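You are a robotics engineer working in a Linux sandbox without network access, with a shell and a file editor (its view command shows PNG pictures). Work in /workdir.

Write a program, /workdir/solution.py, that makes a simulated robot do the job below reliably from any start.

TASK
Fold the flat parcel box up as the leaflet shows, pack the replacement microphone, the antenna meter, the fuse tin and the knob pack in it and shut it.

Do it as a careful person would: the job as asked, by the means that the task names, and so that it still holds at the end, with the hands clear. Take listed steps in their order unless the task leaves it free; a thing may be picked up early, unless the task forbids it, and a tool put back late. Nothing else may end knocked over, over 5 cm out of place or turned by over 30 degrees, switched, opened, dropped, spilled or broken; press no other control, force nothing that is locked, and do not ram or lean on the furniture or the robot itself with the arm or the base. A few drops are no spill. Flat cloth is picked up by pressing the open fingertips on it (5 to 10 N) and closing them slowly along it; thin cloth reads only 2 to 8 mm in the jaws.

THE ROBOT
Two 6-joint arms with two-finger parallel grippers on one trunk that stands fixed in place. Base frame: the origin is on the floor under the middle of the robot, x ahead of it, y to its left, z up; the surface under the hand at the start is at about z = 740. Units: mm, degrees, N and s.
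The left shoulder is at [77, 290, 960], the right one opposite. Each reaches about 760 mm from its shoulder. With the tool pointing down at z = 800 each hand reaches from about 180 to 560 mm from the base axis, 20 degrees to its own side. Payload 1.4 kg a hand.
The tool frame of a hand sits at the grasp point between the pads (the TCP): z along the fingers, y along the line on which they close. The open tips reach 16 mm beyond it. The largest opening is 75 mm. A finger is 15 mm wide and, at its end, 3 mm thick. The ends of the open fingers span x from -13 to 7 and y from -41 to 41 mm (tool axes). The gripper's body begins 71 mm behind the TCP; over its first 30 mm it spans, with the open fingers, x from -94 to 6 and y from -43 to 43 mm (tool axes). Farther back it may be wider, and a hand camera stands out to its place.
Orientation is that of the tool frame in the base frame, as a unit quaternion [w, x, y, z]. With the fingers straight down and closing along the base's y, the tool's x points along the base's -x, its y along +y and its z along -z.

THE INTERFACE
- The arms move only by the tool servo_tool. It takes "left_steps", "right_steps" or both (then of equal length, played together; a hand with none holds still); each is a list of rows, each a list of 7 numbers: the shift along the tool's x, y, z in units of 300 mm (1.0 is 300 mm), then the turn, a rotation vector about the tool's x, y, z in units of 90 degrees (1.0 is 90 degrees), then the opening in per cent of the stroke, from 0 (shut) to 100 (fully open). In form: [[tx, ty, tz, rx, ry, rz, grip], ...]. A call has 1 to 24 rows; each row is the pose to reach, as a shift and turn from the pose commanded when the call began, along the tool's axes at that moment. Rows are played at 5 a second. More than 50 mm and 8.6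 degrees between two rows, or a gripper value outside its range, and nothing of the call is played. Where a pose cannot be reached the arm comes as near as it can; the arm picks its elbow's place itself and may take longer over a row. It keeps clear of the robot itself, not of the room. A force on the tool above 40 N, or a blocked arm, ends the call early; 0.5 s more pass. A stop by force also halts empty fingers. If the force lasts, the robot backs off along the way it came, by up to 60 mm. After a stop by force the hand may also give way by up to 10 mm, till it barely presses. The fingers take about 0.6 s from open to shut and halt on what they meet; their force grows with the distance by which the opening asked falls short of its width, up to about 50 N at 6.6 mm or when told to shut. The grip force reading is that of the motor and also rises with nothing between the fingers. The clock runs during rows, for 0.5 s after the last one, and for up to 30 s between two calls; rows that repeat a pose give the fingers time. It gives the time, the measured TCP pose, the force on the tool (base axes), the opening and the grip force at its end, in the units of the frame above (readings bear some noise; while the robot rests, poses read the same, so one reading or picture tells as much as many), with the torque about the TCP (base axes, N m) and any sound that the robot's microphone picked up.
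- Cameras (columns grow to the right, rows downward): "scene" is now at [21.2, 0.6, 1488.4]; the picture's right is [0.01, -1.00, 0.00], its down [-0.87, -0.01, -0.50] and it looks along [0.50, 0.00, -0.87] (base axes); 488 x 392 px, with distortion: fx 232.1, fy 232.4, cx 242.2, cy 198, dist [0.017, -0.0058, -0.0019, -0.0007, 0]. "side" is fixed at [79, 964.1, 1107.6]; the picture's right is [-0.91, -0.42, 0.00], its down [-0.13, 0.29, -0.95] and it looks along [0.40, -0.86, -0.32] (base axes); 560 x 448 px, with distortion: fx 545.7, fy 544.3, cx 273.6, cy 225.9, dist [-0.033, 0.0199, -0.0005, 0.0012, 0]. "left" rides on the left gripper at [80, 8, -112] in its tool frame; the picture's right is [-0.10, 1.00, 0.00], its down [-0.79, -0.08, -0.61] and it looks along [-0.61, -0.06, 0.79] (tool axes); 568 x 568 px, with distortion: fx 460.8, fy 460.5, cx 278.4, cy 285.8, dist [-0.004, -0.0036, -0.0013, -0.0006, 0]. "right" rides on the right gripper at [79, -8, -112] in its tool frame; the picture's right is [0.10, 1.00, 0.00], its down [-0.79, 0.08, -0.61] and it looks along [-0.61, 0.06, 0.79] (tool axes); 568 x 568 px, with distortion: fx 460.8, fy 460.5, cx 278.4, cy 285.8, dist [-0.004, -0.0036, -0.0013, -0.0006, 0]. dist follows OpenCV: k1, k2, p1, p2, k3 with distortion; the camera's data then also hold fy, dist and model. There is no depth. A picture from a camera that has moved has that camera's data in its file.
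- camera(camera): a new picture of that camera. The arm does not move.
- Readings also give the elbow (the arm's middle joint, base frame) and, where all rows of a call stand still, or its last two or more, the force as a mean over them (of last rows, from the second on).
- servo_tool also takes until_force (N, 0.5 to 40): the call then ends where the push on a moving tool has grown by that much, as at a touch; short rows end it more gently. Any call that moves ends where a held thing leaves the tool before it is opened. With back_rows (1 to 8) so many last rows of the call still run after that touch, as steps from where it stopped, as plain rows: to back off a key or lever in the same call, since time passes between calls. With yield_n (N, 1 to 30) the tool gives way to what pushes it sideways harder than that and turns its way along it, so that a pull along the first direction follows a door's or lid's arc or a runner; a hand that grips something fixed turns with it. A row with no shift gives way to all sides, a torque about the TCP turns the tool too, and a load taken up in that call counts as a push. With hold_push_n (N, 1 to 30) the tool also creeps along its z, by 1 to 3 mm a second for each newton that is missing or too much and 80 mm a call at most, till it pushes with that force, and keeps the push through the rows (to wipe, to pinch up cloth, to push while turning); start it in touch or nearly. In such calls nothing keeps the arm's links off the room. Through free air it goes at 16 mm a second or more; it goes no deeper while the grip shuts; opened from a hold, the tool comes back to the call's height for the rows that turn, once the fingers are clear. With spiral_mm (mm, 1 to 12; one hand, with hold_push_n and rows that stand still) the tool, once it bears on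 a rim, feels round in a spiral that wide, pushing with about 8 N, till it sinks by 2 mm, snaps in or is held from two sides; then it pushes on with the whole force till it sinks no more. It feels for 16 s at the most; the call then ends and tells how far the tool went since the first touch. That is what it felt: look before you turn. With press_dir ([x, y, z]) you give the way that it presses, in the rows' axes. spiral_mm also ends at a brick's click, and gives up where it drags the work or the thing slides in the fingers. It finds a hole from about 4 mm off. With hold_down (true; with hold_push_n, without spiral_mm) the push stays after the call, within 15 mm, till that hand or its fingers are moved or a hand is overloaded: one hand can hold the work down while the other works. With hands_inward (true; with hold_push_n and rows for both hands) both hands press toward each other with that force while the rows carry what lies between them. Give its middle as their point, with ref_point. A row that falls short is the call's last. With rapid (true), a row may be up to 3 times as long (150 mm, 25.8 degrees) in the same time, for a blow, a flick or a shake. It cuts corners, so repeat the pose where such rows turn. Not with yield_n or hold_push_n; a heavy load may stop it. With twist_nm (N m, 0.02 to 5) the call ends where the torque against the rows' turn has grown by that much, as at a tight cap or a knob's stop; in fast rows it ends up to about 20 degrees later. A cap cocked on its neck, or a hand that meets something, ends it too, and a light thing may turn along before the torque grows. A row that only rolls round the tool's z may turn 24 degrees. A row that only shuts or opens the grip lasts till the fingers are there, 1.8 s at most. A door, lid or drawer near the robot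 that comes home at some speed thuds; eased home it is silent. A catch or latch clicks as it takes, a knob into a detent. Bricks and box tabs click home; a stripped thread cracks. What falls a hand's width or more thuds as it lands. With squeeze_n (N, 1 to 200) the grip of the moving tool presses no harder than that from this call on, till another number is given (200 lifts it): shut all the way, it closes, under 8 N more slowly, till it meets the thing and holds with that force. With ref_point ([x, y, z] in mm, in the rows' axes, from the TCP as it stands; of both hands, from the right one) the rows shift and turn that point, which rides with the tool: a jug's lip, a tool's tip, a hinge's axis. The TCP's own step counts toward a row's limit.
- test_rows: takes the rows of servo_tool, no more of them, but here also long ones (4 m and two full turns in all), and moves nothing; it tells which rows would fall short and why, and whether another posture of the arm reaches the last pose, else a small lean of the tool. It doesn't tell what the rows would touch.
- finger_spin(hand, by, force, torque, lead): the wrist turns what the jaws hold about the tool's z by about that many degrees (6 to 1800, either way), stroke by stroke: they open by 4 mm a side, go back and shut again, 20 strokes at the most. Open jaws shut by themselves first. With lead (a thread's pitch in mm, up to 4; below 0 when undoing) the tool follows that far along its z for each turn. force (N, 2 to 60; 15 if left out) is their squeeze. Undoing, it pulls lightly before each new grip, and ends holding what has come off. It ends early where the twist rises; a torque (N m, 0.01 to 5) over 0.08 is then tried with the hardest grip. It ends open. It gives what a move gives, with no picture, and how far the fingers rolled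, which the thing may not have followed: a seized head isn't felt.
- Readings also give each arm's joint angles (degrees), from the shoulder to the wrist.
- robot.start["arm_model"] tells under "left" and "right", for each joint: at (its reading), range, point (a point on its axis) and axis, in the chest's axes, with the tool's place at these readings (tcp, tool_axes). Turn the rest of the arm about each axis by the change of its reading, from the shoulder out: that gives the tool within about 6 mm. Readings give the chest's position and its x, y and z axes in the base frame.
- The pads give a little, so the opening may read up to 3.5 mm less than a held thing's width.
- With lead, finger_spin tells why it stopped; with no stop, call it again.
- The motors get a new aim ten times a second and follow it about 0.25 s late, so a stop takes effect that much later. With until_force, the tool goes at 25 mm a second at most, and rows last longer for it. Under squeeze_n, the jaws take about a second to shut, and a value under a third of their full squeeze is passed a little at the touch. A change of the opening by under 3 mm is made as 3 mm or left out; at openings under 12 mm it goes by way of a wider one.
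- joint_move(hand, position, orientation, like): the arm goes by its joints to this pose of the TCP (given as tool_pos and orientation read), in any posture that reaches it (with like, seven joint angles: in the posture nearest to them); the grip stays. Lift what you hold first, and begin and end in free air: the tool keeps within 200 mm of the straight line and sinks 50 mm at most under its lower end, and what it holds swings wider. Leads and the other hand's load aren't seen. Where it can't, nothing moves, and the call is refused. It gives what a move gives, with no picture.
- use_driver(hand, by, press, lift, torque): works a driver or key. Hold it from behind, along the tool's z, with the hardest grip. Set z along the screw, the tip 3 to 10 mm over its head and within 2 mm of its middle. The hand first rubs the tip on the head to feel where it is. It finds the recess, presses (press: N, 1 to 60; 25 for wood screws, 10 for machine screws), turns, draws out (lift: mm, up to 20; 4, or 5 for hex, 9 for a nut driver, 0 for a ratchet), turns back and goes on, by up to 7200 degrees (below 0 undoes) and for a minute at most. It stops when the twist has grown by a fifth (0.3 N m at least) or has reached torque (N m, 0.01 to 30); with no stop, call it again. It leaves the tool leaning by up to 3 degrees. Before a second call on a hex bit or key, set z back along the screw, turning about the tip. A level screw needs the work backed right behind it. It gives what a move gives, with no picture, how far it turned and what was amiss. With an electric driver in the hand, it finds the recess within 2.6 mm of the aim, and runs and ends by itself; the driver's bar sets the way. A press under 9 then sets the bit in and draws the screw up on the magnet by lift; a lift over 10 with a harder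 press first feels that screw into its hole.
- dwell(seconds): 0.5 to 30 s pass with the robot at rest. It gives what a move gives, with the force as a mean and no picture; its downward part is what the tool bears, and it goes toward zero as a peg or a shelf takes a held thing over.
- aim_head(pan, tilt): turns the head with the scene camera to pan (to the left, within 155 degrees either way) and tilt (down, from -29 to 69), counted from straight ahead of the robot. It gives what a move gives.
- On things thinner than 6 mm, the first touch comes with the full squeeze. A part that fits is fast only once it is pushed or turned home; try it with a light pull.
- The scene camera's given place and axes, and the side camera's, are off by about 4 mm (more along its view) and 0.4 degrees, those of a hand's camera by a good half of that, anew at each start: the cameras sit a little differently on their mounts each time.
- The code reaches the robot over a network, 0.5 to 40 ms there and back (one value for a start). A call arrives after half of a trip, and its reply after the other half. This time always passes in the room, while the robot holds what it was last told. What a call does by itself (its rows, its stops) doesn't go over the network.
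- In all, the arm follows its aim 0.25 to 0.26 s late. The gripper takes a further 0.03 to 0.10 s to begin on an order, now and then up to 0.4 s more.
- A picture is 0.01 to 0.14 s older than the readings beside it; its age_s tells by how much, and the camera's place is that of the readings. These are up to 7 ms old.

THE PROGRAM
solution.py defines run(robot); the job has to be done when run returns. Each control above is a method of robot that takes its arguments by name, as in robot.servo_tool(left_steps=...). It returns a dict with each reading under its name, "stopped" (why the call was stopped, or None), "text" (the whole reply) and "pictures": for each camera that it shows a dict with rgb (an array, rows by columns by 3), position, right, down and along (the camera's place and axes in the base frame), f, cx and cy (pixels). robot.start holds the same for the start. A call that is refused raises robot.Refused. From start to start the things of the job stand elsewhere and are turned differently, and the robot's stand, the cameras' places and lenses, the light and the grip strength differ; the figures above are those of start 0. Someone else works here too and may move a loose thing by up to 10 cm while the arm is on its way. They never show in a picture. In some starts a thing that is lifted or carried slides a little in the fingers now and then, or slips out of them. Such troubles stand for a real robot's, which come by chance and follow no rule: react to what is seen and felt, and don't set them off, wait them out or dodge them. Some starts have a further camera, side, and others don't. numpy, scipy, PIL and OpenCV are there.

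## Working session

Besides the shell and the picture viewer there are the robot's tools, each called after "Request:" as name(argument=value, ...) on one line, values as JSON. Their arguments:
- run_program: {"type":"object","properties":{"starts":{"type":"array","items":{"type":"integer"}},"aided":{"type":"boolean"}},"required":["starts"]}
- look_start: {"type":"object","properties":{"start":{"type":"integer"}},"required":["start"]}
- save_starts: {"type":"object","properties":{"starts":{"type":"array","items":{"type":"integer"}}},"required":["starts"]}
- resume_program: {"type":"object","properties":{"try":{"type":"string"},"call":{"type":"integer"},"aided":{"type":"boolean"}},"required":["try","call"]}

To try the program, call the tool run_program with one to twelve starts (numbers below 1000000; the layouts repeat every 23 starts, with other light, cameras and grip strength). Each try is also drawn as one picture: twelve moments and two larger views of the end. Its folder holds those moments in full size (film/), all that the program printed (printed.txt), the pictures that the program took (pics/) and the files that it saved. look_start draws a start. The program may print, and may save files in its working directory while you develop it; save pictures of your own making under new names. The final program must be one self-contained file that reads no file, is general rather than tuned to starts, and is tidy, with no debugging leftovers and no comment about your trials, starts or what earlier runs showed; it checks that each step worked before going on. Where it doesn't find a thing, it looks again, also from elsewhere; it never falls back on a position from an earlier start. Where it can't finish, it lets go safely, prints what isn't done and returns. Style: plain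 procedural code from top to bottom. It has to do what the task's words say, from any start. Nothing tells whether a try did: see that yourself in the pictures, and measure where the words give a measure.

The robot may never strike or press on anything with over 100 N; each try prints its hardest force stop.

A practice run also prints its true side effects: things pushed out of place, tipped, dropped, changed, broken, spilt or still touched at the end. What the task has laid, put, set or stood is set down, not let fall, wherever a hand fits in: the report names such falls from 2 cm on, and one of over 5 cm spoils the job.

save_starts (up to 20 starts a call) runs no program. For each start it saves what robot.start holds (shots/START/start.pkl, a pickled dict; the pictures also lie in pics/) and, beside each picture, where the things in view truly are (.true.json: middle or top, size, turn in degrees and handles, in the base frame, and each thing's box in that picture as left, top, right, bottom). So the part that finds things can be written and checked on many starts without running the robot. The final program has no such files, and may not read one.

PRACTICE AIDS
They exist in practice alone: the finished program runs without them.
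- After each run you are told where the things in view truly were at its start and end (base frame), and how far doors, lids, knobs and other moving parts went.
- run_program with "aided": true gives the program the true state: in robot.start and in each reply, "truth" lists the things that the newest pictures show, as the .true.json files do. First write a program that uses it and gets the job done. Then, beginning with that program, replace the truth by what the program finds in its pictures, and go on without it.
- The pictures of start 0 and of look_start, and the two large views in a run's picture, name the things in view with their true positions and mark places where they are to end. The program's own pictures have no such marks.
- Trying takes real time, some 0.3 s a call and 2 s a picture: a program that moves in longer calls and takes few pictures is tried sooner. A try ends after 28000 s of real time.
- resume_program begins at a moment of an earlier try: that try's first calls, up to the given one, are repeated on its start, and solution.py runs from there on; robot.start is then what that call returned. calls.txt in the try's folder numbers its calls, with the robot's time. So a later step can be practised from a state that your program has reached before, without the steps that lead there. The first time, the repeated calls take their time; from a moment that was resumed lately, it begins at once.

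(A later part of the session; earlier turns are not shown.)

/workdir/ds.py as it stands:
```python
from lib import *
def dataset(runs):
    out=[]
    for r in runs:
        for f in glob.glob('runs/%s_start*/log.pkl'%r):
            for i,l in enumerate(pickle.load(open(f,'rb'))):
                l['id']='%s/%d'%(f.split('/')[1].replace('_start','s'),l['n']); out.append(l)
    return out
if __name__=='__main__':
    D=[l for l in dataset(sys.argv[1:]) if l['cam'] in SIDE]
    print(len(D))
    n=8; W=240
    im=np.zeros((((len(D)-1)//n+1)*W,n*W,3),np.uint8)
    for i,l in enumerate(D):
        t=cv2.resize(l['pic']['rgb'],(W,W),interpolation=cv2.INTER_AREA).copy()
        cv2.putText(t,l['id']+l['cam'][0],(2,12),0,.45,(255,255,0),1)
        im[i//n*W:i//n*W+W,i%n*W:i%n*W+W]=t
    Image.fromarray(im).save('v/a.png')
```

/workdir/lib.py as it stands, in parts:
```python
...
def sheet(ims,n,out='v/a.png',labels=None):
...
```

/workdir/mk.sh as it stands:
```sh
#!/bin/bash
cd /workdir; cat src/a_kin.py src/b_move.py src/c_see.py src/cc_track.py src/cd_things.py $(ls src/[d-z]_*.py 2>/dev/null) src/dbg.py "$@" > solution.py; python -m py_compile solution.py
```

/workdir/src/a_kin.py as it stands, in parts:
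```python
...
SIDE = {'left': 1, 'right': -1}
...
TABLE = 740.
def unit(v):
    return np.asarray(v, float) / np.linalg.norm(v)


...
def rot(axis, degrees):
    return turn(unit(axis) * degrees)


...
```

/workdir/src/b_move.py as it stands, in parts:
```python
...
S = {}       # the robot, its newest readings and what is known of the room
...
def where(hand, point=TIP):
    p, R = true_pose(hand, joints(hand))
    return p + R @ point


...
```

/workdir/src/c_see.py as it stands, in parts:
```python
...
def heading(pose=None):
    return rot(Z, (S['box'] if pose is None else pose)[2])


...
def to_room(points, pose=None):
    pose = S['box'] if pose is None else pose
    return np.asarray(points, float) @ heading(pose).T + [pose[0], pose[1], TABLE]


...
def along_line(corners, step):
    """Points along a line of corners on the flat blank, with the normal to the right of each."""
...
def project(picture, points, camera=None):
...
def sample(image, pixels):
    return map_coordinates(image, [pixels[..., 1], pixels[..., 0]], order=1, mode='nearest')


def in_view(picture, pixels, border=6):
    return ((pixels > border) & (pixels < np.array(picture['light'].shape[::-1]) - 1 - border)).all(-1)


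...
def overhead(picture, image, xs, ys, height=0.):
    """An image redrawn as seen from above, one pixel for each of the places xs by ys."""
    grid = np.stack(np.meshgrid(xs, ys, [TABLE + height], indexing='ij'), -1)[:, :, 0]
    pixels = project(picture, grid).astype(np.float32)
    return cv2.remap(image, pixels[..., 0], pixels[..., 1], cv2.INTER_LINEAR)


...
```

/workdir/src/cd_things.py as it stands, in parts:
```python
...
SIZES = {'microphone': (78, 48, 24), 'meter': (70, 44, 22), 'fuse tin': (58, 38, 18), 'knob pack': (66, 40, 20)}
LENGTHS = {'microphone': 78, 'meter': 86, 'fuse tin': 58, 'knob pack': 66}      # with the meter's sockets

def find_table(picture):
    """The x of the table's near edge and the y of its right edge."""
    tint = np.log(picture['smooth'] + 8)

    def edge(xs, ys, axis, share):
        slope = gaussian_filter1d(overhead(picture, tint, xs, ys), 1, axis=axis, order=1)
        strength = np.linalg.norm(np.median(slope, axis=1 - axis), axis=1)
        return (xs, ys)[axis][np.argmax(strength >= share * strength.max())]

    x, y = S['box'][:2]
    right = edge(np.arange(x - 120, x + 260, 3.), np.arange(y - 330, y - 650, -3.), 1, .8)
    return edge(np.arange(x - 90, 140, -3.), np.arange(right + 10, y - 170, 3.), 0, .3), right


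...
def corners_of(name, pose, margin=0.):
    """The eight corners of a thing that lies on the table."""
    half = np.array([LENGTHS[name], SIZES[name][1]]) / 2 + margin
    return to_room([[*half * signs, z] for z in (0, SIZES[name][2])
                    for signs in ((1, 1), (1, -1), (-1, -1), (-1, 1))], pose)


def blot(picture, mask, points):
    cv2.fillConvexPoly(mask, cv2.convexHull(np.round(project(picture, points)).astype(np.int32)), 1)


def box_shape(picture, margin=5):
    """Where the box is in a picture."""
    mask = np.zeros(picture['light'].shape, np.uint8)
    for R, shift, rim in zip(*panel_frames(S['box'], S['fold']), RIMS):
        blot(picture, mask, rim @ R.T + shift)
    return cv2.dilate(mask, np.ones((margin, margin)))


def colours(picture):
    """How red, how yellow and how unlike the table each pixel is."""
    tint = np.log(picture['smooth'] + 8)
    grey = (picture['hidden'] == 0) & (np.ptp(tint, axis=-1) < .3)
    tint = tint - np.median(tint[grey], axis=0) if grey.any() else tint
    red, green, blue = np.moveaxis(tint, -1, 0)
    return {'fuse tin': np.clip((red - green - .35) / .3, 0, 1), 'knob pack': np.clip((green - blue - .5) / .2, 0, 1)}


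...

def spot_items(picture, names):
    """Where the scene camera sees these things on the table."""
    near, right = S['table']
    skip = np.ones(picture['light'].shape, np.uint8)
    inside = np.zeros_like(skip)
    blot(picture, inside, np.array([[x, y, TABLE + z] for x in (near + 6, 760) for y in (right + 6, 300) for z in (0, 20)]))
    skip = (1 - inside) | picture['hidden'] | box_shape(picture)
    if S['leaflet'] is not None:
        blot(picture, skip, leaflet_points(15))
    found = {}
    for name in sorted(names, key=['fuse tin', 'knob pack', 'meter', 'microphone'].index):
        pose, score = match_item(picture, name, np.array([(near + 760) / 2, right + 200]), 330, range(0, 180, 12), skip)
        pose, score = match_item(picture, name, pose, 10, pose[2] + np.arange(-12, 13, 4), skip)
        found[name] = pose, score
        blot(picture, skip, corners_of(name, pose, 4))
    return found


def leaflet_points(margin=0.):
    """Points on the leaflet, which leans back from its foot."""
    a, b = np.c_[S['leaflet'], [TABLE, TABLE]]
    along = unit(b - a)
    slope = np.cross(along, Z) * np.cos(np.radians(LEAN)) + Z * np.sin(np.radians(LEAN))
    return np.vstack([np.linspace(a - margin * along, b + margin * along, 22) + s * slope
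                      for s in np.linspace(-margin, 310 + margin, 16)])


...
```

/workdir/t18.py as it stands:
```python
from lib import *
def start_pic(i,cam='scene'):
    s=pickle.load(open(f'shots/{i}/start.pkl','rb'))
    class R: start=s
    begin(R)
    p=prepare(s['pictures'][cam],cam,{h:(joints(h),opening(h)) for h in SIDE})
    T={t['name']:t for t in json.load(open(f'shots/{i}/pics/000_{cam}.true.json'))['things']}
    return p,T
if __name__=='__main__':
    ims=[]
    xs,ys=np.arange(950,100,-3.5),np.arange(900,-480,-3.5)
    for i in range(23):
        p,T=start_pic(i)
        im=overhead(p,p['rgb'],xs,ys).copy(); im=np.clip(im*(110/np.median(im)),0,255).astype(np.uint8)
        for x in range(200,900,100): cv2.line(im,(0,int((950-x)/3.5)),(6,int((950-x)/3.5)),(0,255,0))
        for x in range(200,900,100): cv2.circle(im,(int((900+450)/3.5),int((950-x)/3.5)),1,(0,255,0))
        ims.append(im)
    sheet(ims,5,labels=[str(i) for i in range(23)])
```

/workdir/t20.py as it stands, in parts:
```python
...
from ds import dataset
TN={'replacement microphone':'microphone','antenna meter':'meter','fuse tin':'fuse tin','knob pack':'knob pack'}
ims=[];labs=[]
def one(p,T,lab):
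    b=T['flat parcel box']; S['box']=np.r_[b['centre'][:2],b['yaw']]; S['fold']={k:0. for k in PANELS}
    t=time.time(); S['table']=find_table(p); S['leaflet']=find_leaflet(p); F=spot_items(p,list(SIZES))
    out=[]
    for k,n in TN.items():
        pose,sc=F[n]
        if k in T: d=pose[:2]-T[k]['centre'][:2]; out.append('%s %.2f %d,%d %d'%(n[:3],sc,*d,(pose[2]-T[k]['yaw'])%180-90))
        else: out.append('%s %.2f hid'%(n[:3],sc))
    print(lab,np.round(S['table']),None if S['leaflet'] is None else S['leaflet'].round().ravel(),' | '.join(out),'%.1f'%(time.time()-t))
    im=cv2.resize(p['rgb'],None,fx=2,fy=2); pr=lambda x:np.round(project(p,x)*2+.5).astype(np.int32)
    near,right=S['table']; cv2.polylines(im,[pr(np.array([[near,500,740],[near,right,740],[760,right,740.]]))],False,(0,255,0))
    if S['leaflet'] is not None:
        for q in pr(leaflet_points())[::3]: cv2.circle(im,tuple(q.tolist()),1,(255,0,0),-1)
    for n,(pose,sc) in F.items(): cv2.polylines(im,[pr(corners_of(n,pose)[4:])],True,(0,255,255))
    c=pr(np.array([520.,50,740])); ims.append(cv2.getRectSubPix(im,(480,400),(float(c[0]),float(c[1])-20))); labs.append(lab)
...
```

View /workdir/v/a.png

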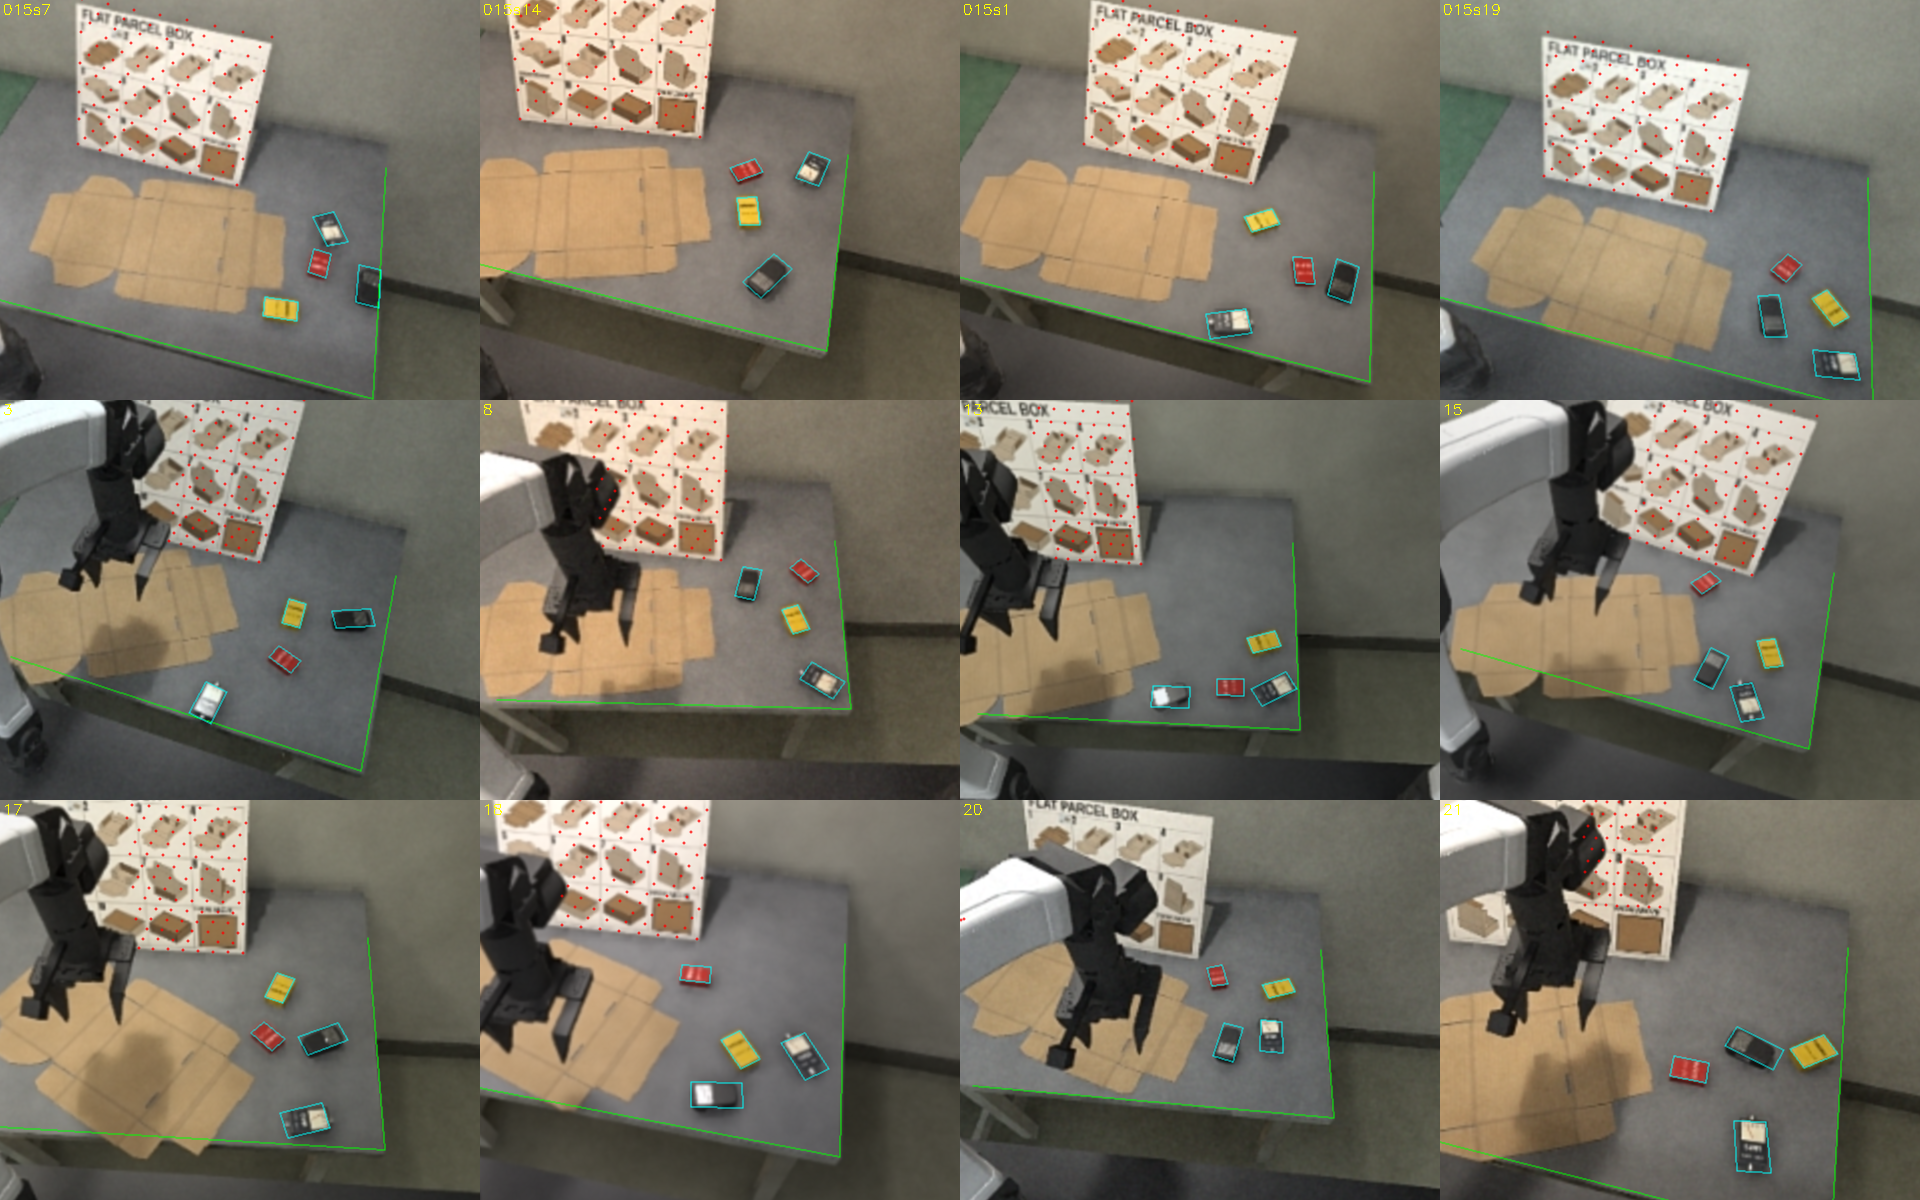

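```bash
cd /workdir; python - <<'E'
s=open('src/cd_things.py').read()
a=s.index("def colours("); b=s.index("def spot_items(")
s=s[:a]+'''def colours(picture, name, skip):
    """The picture's colours, how much each pixel has those of a thing, and how pale it is."""
    tint = np.log(picture['smooth'] + 12)
    grey = (skip == 0) & (np.ptp(tint, axis=-1) < .3)
    tint -= np.median(tint[grey], axis=0) if grey.any() else 0
    red, yellow = np.clip((tint[..., 0] - tint[..., 1] - .35) / .3, 0, 1), np.clip((tint[..., 1] - tint[..., 2] - .45) / .2, 0, 1)
    card = np.clip((tint[..., 0] - tint[..., 2] - .3) / .15, 0, 1)
    dark = .4 * np.clip(np.abs(tint.mean(-1)) / .4, 0, 1) * (1 - card) - card
    hue = {'fuse tin': red - yellow, 'knob pack': yellow - red}.get(name, dark)
    return np.dstack([tint, hue * (1 - skip)]).astype(np.float32)


def match_item(picture, name, centre, reach, yaws, skip, floor=0.):
    """The pose within reach of a place at which a thing's edges and colour best fit a picture, and how well."""
    length, width, height = SIZES[name]
    step = 1. if picture['name'] in SIDE else 2.
    span = np.arange(-reach - 56, reach + 56.1, step)
    grid = np.stack(np.meshgrid(span, span, [0], indexing='ij'), -1)[:, :, 0]
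    layers = colours(picture, name, skip)
    cells = lambda mm: int(round(mm / step))
    corner = 12 if name == 'microphone' else 3
    best = (-np.inf, None)
    for yaw in yaws:
        pose, sides = np.r_[centre[:2], yaw], {}
        eye = (picture['camera'][0] - to_room(0 * Z, pose)) @ heading(pose)
        for z in floor, floor + height:
            pixels = project(picture, to_room(grid + z * Z, pose)).astype(np.float32)
            view = cv2.remap(layers, pixels, None, cv2.INTER_LINEAR, borderMode=cv2.BORDER_REPLICATE)
            seen = cv2.remap(1 - skip, pixels, None, cv2.INTER_NEAREST)
            slopes = [np.linalg.norm(cv2.Sobel(view[..., :3], -1, axis, 1 - axis), axis=-1) / 4 for axis in (0, 1)]
            for axis, (away, long) in enumerate(((length, width), (width, length))):
                contrast = np.maximum(slopes[axis] - .7 * slopes[1 - axis], 0)
                edge = cv2.blur(np.where(seen, contrast / (contrast + .25), .08), (cells(long - 2 * corner) | 1, 1)[::1 - 2 * axis])
                for s in (-1, 1):
                    if z > floor or s * eye[axis] > away / 2:
                        sides.setdefault((axis, s), []).append(np.roll(edge, -s * cells(away / 2), axis))
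        score = sum(np.sqrt(np.mean(edges, 0) / 2 + np.max(edges, 0) / 2 + .01) for edges in sides.values()) / 4
        score += .5 * cv2.blur(view[..., 3], (cells(width) | 1, cells(length) | 1))
        score[np.linalg.norm(grid, axis=-1) > reach] = -1
        cell = np.unravel_index(score.argmax(), score.shape)
        best = max(best, (score[cell], np.r_[to_room(grid[cell], pose)[:2], yaw]), key=lambda pair: pair[0])
    return best[1], best[0]


def dial(picture, pose):
    """How much the top of a dark thing looks like the meter's: a pale dial at one end and lettering at the other."""
    top = np.stack(np.meshgrid(np.arange(-28., 29), np.arange(-15., 16), [22], indexing='ij'), -1)[:, :, 0]
    light = sample(picture['light'], project(picture, to_room(top, pose)))
    return min(half.std() for half in (light[:22], light[-22:])) + np.abs(light[:22].mean() - light[-22:].mean()) / 8


'''+s[b:]
s=s.replace("""        blot(picture, skip, corners_of(name, pose, 4))
    return found""","""        blot(picture, skip, corners_of(name, pose, 4))
    if 'meter' in found and 'microphone' in found:
        print('dial', dial(picture, found['microphone'][0]).round(2), dial(picture, found['meter'][0]).round(2))
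        if dial(picture, found['microphone'][0]) > dial(picture, found['meter'][0]):
            found['meter'], found['microphone'] = found['microphone'], found['meter']
    return found""")
open('src/cd_things.py','w').write(s)
E
python t20.py | cut -c1-200 | paste - - | sed 's/\[[^]]*\]//g'
cat > t21.py <<'E'
from t20 import *
ims=[];labs=[]
for i in list(range(23))+[23,24,25,46]:
    p,T=start_pic(i,'right')
    for k,n in TN.items():
        if k not in T or 'box' not in T[k]: continue
        c=np.array(T[k]['centre']); px=project(p,c)
        if not in_view(p,px,70) or sample(p['hidden'],px[None])[0]>0 or n in('fuse tin','knob pack') and i%3: continue
        t=time.time(); out=[]
        for m in ([n] if n in('fuse tin','knob pack') else ['microphone','meter']):
            pose,sc=match_item(p,m,c,45,range(0,180,6),p['hidden']); pose,sc=match_item(p,m,pose,5,pose[2]+np.arange(-4,5,1),p['hidden'])
            out.append('%.2f'%sc)
            if m==n: P=pose
        far=match_item(p,n,c+[0,0,0]+np.r_[unit([1,1])*110,0],30,range(0,180,12),p['hidden'])[1]
        lab='%d %s %s d%.2f f%.2f'%(i,n[:3],'/'.join(out),dial(p,P),far)
        im=cv2.resize(p['rgb'],None,fx=2,fy=2); pr=lambda x:np.round(project(p,x)*2+.5).astype(np.int32)
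        l,w,h=SIZES[n]; q=to_room([[l/2*a,w/2*b,h] for a,b in ((1,1),(1,-1),(-1,-1),(-1,1))],P)
        cv2.polylines(im,[pr(q)],True,(0,255,0)); c=pr(q).mean(0)
        ims.append(cv2.getRectSubPix(im,(270,270),(float(c[0]),float(c[1])))); labs.append(lab)
print(len(ims),time.time()-t); sheet(ims[:35],7,labels=labs)
E
python t21.py
```

```text
dial 0.29 0.1	015s7   mic 0.85 -1,15 6 | met 0.68 -10,10 6 | fus 1.12 -2,11 -1 | kno 1.17 -3,11 -2 3.0
dial 0.29 0.12	015s14   mic 0.86 -1,-10 4 | met 0.74 -6,-11 10 | fus 1.14 -8,-10 0 | kno 1.15 -3,-8 -2 2.9
dial 0.28 0.1	015s1   mic 0.95 2,3 4 | met 0.77 -7,9 7 | fus 1.20 0,5 -2 | kno 1.12 0,4 -2 3.0
dial 0.19 0.1	015s19   mic 0.85 2,3 2 | met 0.80 -4,10 -5 | fus 1.13 2,3 0 | kno 1.17 1,3 2 3.0
dial 0.12 0.13	3   mic 0.79 -278,246 77 | met 0.92 297,-236 -63 | fus 1.14 8,5 2 | kno 1.14 9,5 2 3.1
dial 0.28 0.12	8   mic 0.87 10,1 1 | met 0.73 0,0 -3 | fus 1.10 9,0 2 | kno 1.12 6,2 -2 2.9
dial 0.25 0.19	13   mic 0.79 32,-214 8 | met 0.73 -22,222 -25 | fus 1.10 7,4 -4 | kno 1.15 9,4 -2 3.1
dial 0.26 0.14	15   mic 0.75 -3,0 0 | met 0.71 -9,3 0 | fus 1.03 0,2 0 | kno 1.15 -2,4 -1 3.1
dial 0.19 0.12	17   mic 0.88 7,3 -2 | met 0.74 -1,11 -3 | fus 1.15 4,4 2 | kno 1.13 5,3 2 3.0
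dial 0.26 0.25	18   mic 0.87 -1,-3 -5 | met 0.76 -11,-3 -4 | fus 1.08 -4,-1 3 | kno 1.17 -3,0 -1 2.9
dial 0.17 0.13	20   mic 0.85 13,-8 1 | met 0.77 1,-8 -9 | fus 1.13 14,-5 0 | kno 1.12 12,-7 0 2.9
dial 0.26 0.13	21   mic 0.86 6,-4 1 | met 0.80 0,1 6 | fus 1.18 7,0 0 | kno 1.23 7,2 0 3.0
dial 0.14 0.05	2   mic 0.59 339,117 43 | met 0.54 -72,118 -84 | fus 0.96 0,-8 -2 | kno 0.72 29,100 88 2.9
dial 0.04 0.1	4   mic 0.74 422,257 -16 | met 0.89 -1,98 -27 | fus 1.20 9,0 1 | kno 1.19 9,0 1 2.9
dial 0.21 0.1	5   mic 0.90 5,-2 -6 | met 0.71 4,8 9 | fus 1.13 2,-1 0 | kno 1.12 3,-1 -2 2.9
dial 0.16 0.08	9   mic 0.73 469,84 -13 | met 0.68 -155,-20 11 | fus 0.66 -30,129 -62 | kno 1.14 -10,1 -1 2.8
dial 0.18 0.31	10   mic 0.56 -10,205 -76 | met 0.71 2,2 -4 | fus 1.16 1,-5 0 | kno 0.75 123,65 -23 2.8
dial 0.07 0.22	16   mic 0.72 344,223 47 | met 0.89 -30,125 12 | fus 0.70 -166,-109 -68 | kno 1.19 -3,2 -1 2.9
30 1.1054084300994873
```

View /workdir/v/a.png

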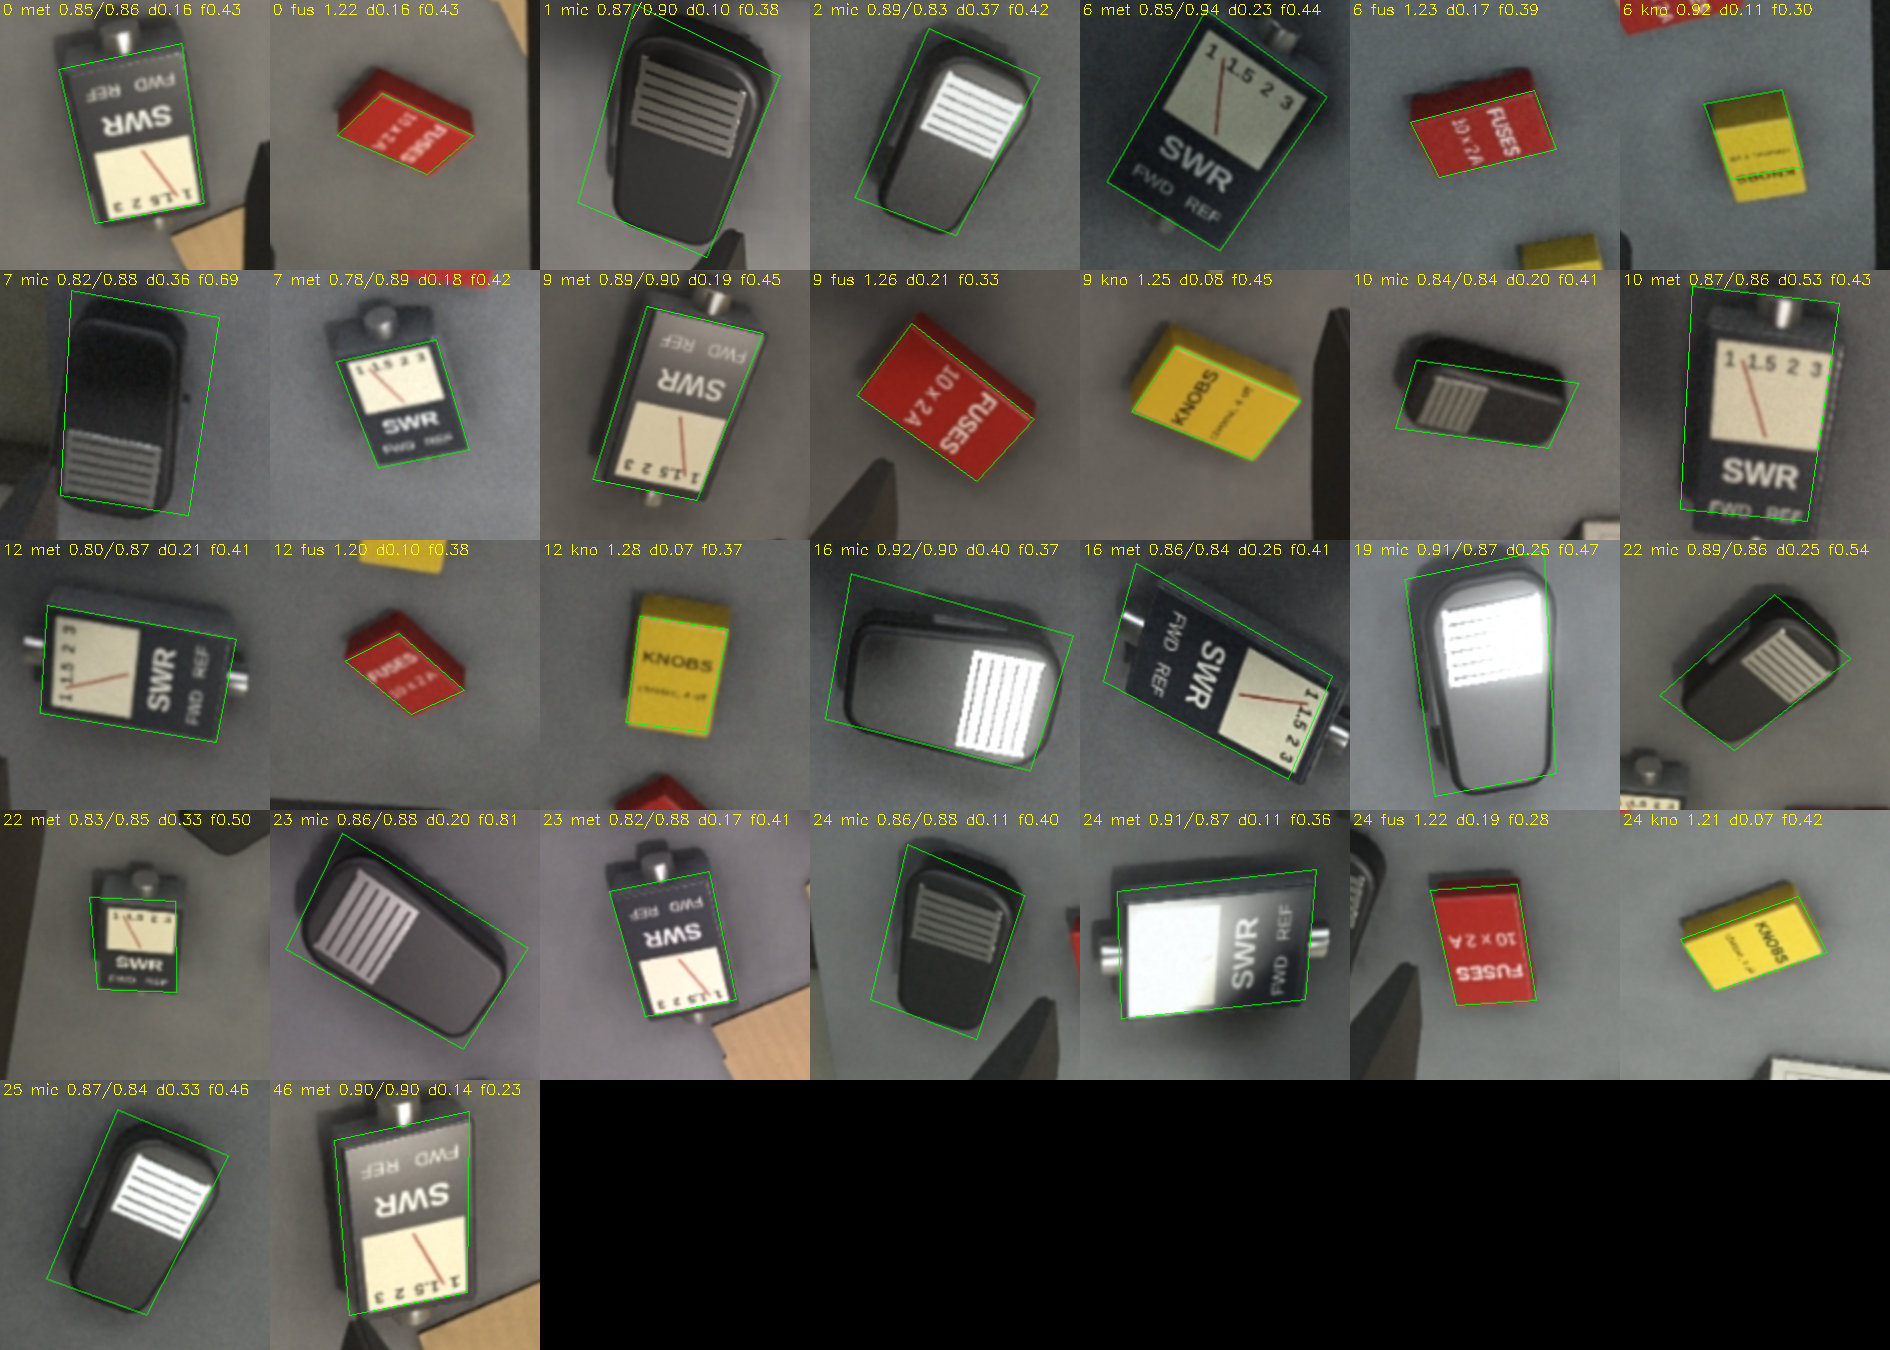

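```bash
cd /workdir; cat > t22.py <<'E'
from t20 import *
ims=[];labs=[]
c=[]
for i in list(range(26))+[46]:
  for cam in ('right','left'):
    p,T=start_pic(i,cam)
    for k in ('replacement microphone','antenna meter'):
        if k not in T or 'box' not in T[k]: continue
        ce=np.array(T[k]['centre']); px=project(p,ce)
        if not in_view(p,px,60) or sample(p['hidden'],px[None])[0]>0: continue
        d=ce-p['camera'][0]; c.append((np.degrees(np.arccos(-unit(d)[2])),i,cam,k))
for k in ('replacement microphone','antenna meter'):
  for a,i,cam,kk in sorted(x for x in c if x[3]==k)[:5]:
    p,T=start_pic(i,cam); n=TN[k]; ce=np.array(T[k]['centre'])
    pose,sc=match_item(p,n,ce,45,range(0,180,4),p['hidden']); 
    if abs((pose[2]-T[k]['yaw']-90+180)%360-180)>90: pose[2]+=180
    if n=='microphone': pose[2]=T[k]['yaw']+90
    s=np.arange(-55,55.1,1/3.4); g=np.stack(np.meshgrid(s,s,[SIZES[n][2]],indexing='ij'),-1)[:,:,0]
    im=cv2.remap(p['rgb'],project(p,to_room(g,pose)).astype(np.float32),None,cv2.INTER_CUBIC); im=(255*(im/255.)**.7).astype(np.uint8)
    for u in range(-50,51,10):
        for v in range(-50,51,10): cv2.circle(im,(int((v+55)*3.4),int((u+55)*3.4)),1,(255,0,0) if u and v else (0,255,0),-1)
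    ims.append(im); labs.append('%d %d'%(i,a))
sheet(ims,5,labels=labs)
E
python t22.py
```

```text
(no output)
```

View /workdir/v/a.png

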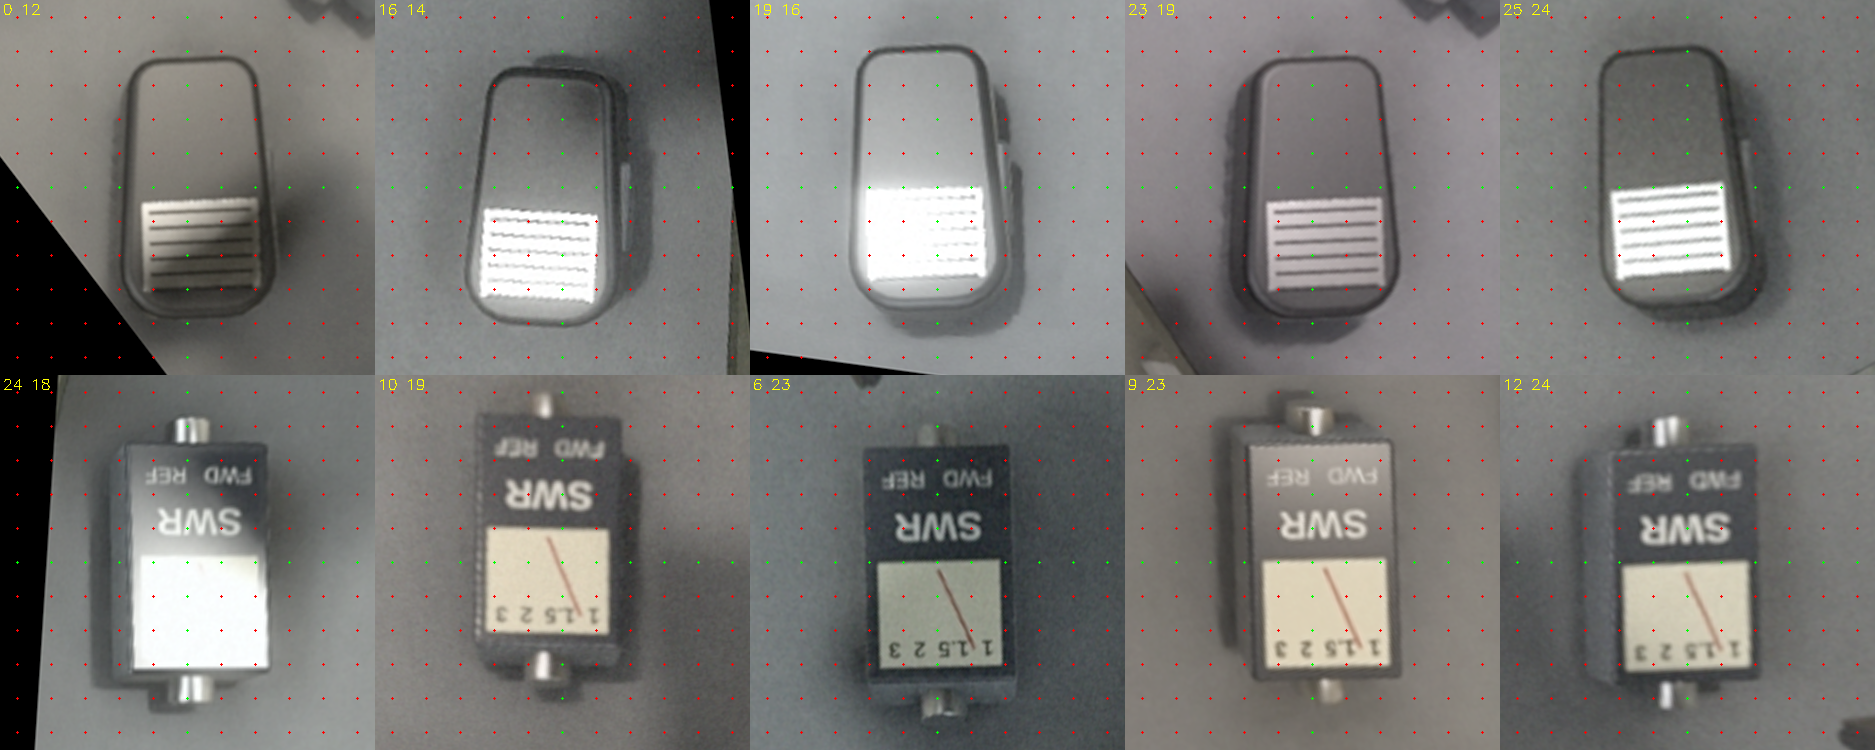

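```bash
cd /workdir; python - <<'E'
s=open('src/cd_things.py').read()
a=s.index("SIZES = "); b=s.index("def find_table(")
s=s[:a]+'''def oblong(start, end, half):
    return [(start, -half), (end, -half), (end, half), (start, half)]


# Each thing: its length, width and height, the outline of its body and that of a pale patch on its top.
ITEMS = {
    'fuse tin': ((58, 38, 18), oblong(-29, 29, 19), None),
    'knob pack': ((66, 40, 20), oblong(-33, 33, 20), None),
    'microphone': ((78, 48, 24), [(-38.5, -11), (-31, -18.2), (24, -22.5), (33, -18.5), (38.5, -10), (38.5, 10),
                                  (33, 18.5), (24, 22.5), (-31, 18.2), (-38.5, 11)], oblong(3, 29, 17)),
    'antenna meter': ((86, 44, 22), oblong(-35, 35, 22), oblong(0, 31, 18)),
}
DARK = ['microphone', 'antenna meter']


'''+s[b:]
s=s.replace("""    half = np.array([LENGTHS[name], SIZES[name][1]]) / 2 + margin
    return to_room([[*half * signs, z] for z in (0, SIZES[name][2])
                    for signs in ((1, 1), (1, -1), (-1, -1), (-1, 1))], pose)""","""    length, width, height = ITEMS[name][0]
    return to_room([[*corner, z] for z in (0, height)
                    for corner in oblong(-length / 2 - margin, length / 2 + margin, width / 2 + margin)], pose)""")
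a=s.index("def colours("); b=s.index("def leaflet_points(")
s=s[:a]+'''def colours(picture, name, skip):
    """The picture's colours against the table's, and how much each pixel has those of a thing."""
    tint = np.log(picture['smooth'] + 12)
    grey = (skip == 0) & (np.ptp(tint, axis=-1) < .3)
    tint -= np.median(tint[grey], axis=0) if grey.any() else 0
    red, green, blue = np.moveaxis(tint, -1, 0)
    reds, yellows, cards = np.clip([(red - green - .35) / .3, (green - blue - .45) / .2, (red - blue - .3) / .15], 0, 1)
    dark = .4 * np.clip(np.abs(green) / .4, 0, 1) * (1 - cards) - cards
    hue = {'fuse tin': reds - yellows, 'knob pack': yellows - reds}.get(name, dark)
    return np.dstack([tint, hue * (1 - skip)]).astype(np.float32)


def rim_of(outline):
    """Points along a closed outline, with their outward normals."""
    points, normals = along_line(outline + outline[:1], 4)
    return points * [1, 1, 0], normals


def match_item(picture, name, centre, reach, yaws, skip, floor=0.):
    """The pose within reach of a place at which a thing's edges and colours best fit a picture, and how well."""
    (length, width, height), outline, patch = ITEMS[name]
    step = 1. if picture['name'] in SIDE else 2.
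    count, border = 2 * int(reach / step) + 1, int(48 / step)
    span = (np.arange(count + 2 * border) - count // 2 - border) * step
    layers, bins = colours(picture, name, skip), np.radians(np.arange(0, 360, 15))
    edges, rises = {}, []
    for z in floor, floor + height:
        view = overhead(picture, layers, centre[0] + span, centre[1] + span, z)
        seen = overhead(picture, 1 - skip.astype(np.float32), centre[0] + span, centre[1] + span, z) > .99
        down, right = (cv2.Sobel(view[..., :3], -1, axis, 1 - axis) / 4 for axis in (0, 1))
        slopes = [down * np.cos(angle) + right * np.sin(angle) for angle in bins[:12]]
        sizes = np.linalg.norm(slopes, axis=-1)
        contrast = np.maximum(sizes - .7 * np.roll(sizes, 6, 0), 0)
        edges[z] = np.where(seen, contrast / (contrast + .25), .08)
    rises = np.sign(np.sum(slopes, axis=-1)) * edges[z]

    def gather(images, points, normals):
        cells = np.round(points[:, :2] / step).astype(int) + border
        kinds = np.round(np.degrees(np.arctan2(normals[:, 1], normals[:, 0])) / 15).astype(int) % len(images)
        return sum(images[k][i:i + count, j:j + count] for k, (i, j) in zip(kinds, cells))

    eye = picture['camera'][0] - np.r_[centre[:2], TABLE]
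    inside = np.array([[u, v, 0] for u in np.linspace(-.38, .38, 7) * length for v in np.linspace(-.35, .35, 4) * width])
    falls, best = np.r_[-rises, rises], (-np.inf, None)
    for yaw in yaws:
        R = rot(Z, yaw)
        points, normals = (part @ R.T for part in rim_of(outline))
        facing = ((eye - points) * normals).sum(1) > 0
        score = (gather(edges[z], points, normals) + gather(edges[floor], points[facing], normals[facing])) / (len(points) + facing.sum())
        if patch:
            points, normals = (part @ R.T for part in rim_of(patch))
            score = .6 * score + .4 * gather(falls, points, normals) / len(points)
        score = score + .5 * gather([view[..., 3]], inside @ R.T, inside) / len(inside)
        cell = np.unravel_index(score.argmax(), score.shape)
        best = max(best, (score[cell], np.r_[centre[:2] + span[border:][list(cell)], yaw]), key=lambda pair: pair[0])
    return best[1], best[0]


def fit_item(picture, name, centre, reach, skip, floor=0.):
    pose, score = match_item(picture, name, centre, reach, range(0, 360 if name in DARK else 180, 6), skip, floor)
    return match_item(picture, name, pose, 6, pose[2] + np.arange(-5, 6), skip, floor)


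def spot_items(picture, names):
    """Where the scene camera sees these things on the table."""
    near, right = S['table']
    inside = np.zeros(picture['light'].shape, np.uint8)
    blot(picture, inside, np.array([[x, y, TABLE + z] for x in (near + 6, 760) for y in (right + 6, 300) for z in (0, 20)]))
    skip = (1 - inside) | picture['hidden'] | box_shape(picture)
    if S['leaflet'] is not None:
        blot(picture, skip, leaflet_points(15))
    found, names = {}, list(names)
    while names:
        rivals = [name for name in names if name not in DARK][:1] or names
        fits = {name: fit_item(picture, name, np.array([(near + 760) / 2, right + 250]), 280, skip) for name in rivals}
        print({k[:3]: round(float(v[1]), 2) for k, v in fits.items()}, end='') if len(fits) > 1 else 0
        name = max(fits, key=lambda name: fits[name][1])
        found[name] = fits[name]
        blot(picture, skip, corners_of(name, fits[name][0], 4))
        names.remove(name)
    return found


'''+s[b:]
open('src/cd_things.py','w').write(s)
for f in 't20.py','t21.py':
    s=open(f).read().replace("'antenna meter':'meter'","'antenna meter':'antenna meter'").replace("list(SIZES)","list(ITEMS)").replace("['microphone','meter']","DARK")
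    s=s.replace("pose,sc=match_item(p,m,c,45,range(0,180,6),p['hidden']); pose,sc=match_item(p,m,pose,5,pose[2]+np.arange(-4,5,1),p['hidden'])","pose,sc=fit_item(p,m,c,45,p['hidden'])")
    s=s.replace("d%.2f f%.2f'%(i,n[:3],'/'.join(out),dial(p,P),far)","f%.2f'%(i,n[:3],'/'.join(out),far)").replace("l,w,h=SIZES[n]; q=to_room([[l/2*a,w/2*b,h] for a,b in ((1,1),(1,-1),(-1,-1),(-1,1))],P)","q=to_room([[*c,ITEMS[n][0][2]] for c in ITEMS[n][1]],P)")
    open(f,'w').write(s)
E
python t20.py | cut -c1-200 | sed 's/\[[^]]*\]//g'; python t21.py
```

```text
{'mic': 0.59, 'ant': 0.58}015s7   mic 0.59 -3,13 4 | ant 0.58 -1,12 -1 | fus 0.90 -2,11 3 | kno 0.98 -1,10 -1 2.6
{'mic': 0.66, 'ant': 0.63}015s14   mic 0.66 -3,-8 -1 | ant 0.60 -3,-8 0 | fus 0.92 -4,-7 -2 | kno 0.98 -1,-9 -1 2.7
{'mic': 0.71, 'ant': 0.66}015s1   mic 0.71 2,6 1 | ant 0.58 3,4 0 | fus 0.98 2,4 -4 | kno 0.95 1,3 -3 2.9
{'mic': 0.62, 'ant': 0.62}015s19   mic 0.62 1,5 4 | ant 0.62 2,2 4 | fus 0.90 2,3 0 | kno 0.96 2,3 2 2.8
{'mic': 0.68, 'ant': 0.71}3   mic 0.68 11,3 -2 | ant 0.71 7,8 -1 | fus 0.92 8,5 -1 | kno 0.96 11,5 3 2.4
{'mic': 0.6, 'ant': 0.64}8   mic 0.60 10,0 -2 | ant 0.64 8,3 1 | fus 0.86 7,0 3 | kno 0.93 8,2 -1 2.4
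{'mic': 0.57, 'ant': 0.6}13   mic 0.56 7,5 1 | ant 0.60 7,5 1 | fus 0.89 9,4 -3 | kno 0.96 10,5 1 2.6
{'mic': 0.57, 'ant': 0.6}15   mic 0.51 1,1 1 | ant 0.60 1,5 0 | fus 0.80 1,2 -4 | kno 0.94 0,3 3 2.8
{'mic': 0.66, 'ant': 0.65}17   mic 0.66 5,4 -1 | ant 0.65 6,2 -2 | fus 0.92 5,4 -1 | kno 0.95 7,5 5 2.6
{'mic': 0.7, 'ant': 0.7}18   mic 0.70 0,1 1 | ant 0.56 -1,1 -1 | fus 0.90 -3,-2 0 | kno 0.98 -1,1 -1 2.5
{'mic': 0.66, 'ant': 0.66}20   mic 0.66 11,-6 -1 | ant 0.60 11,-6 -5 | fus 0.92 13,-6 1 | kno 0.92 13,-8 0 2.2
{'mic': 0.71, 'ant': 0.65}21   mic 0.71 7,1 -1 | ant 0.65 6,-1 -1 | fus 1.04 8,1 1 | kno 1.04 9,2 -1 2.5
{'mic': 0.33, 'ant': 0.32}2   mic 0.33 358,30 19 | ant 0.29 250,230 18 | fus 0.71 1,-8 1 | kno 0.49 28,98 -83 2.6
{'mic': 0.67, 'ant': 0.62}4   mic 0.67 10,-1 2 | ant 0.52 408,242 3 | fus 0.98 11,-1 -1 | kno 1.01 12,0 -1 2.7
{'mic': 0.61, 'ant': 0.59}5   mic 0.61 3,-2 0 | ant 0.59 4,-1 2 | fus 0.91 3,-1 -2 | kno 0.94 3,-2 2 2.6
{'mic': 0.47, 'ant': 0.5}9   mic 0.48 -4,2 -2 | ant 0.50 332,51 -5 | fus 0.39 -28,131 -69 | kno 0.95 -8,2 3 2.4
{'mic': 0.52, 'ant': 0.53}10   mic 0.33 143,70 -84 | ant 0.53 0,-2 3 | fus 0.96 1,-5 -1 | kno 0.56 121,67 -21 2.4
{'mic': 0.56, 'ant': 0.61}16   mic 0.39 353,200 -16 | ant 0.61 -3,2 0 | fus 0.44 -189,19 -52 | kno 1.05 -1,1 0 2.7
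30 0.5568594932556152
```

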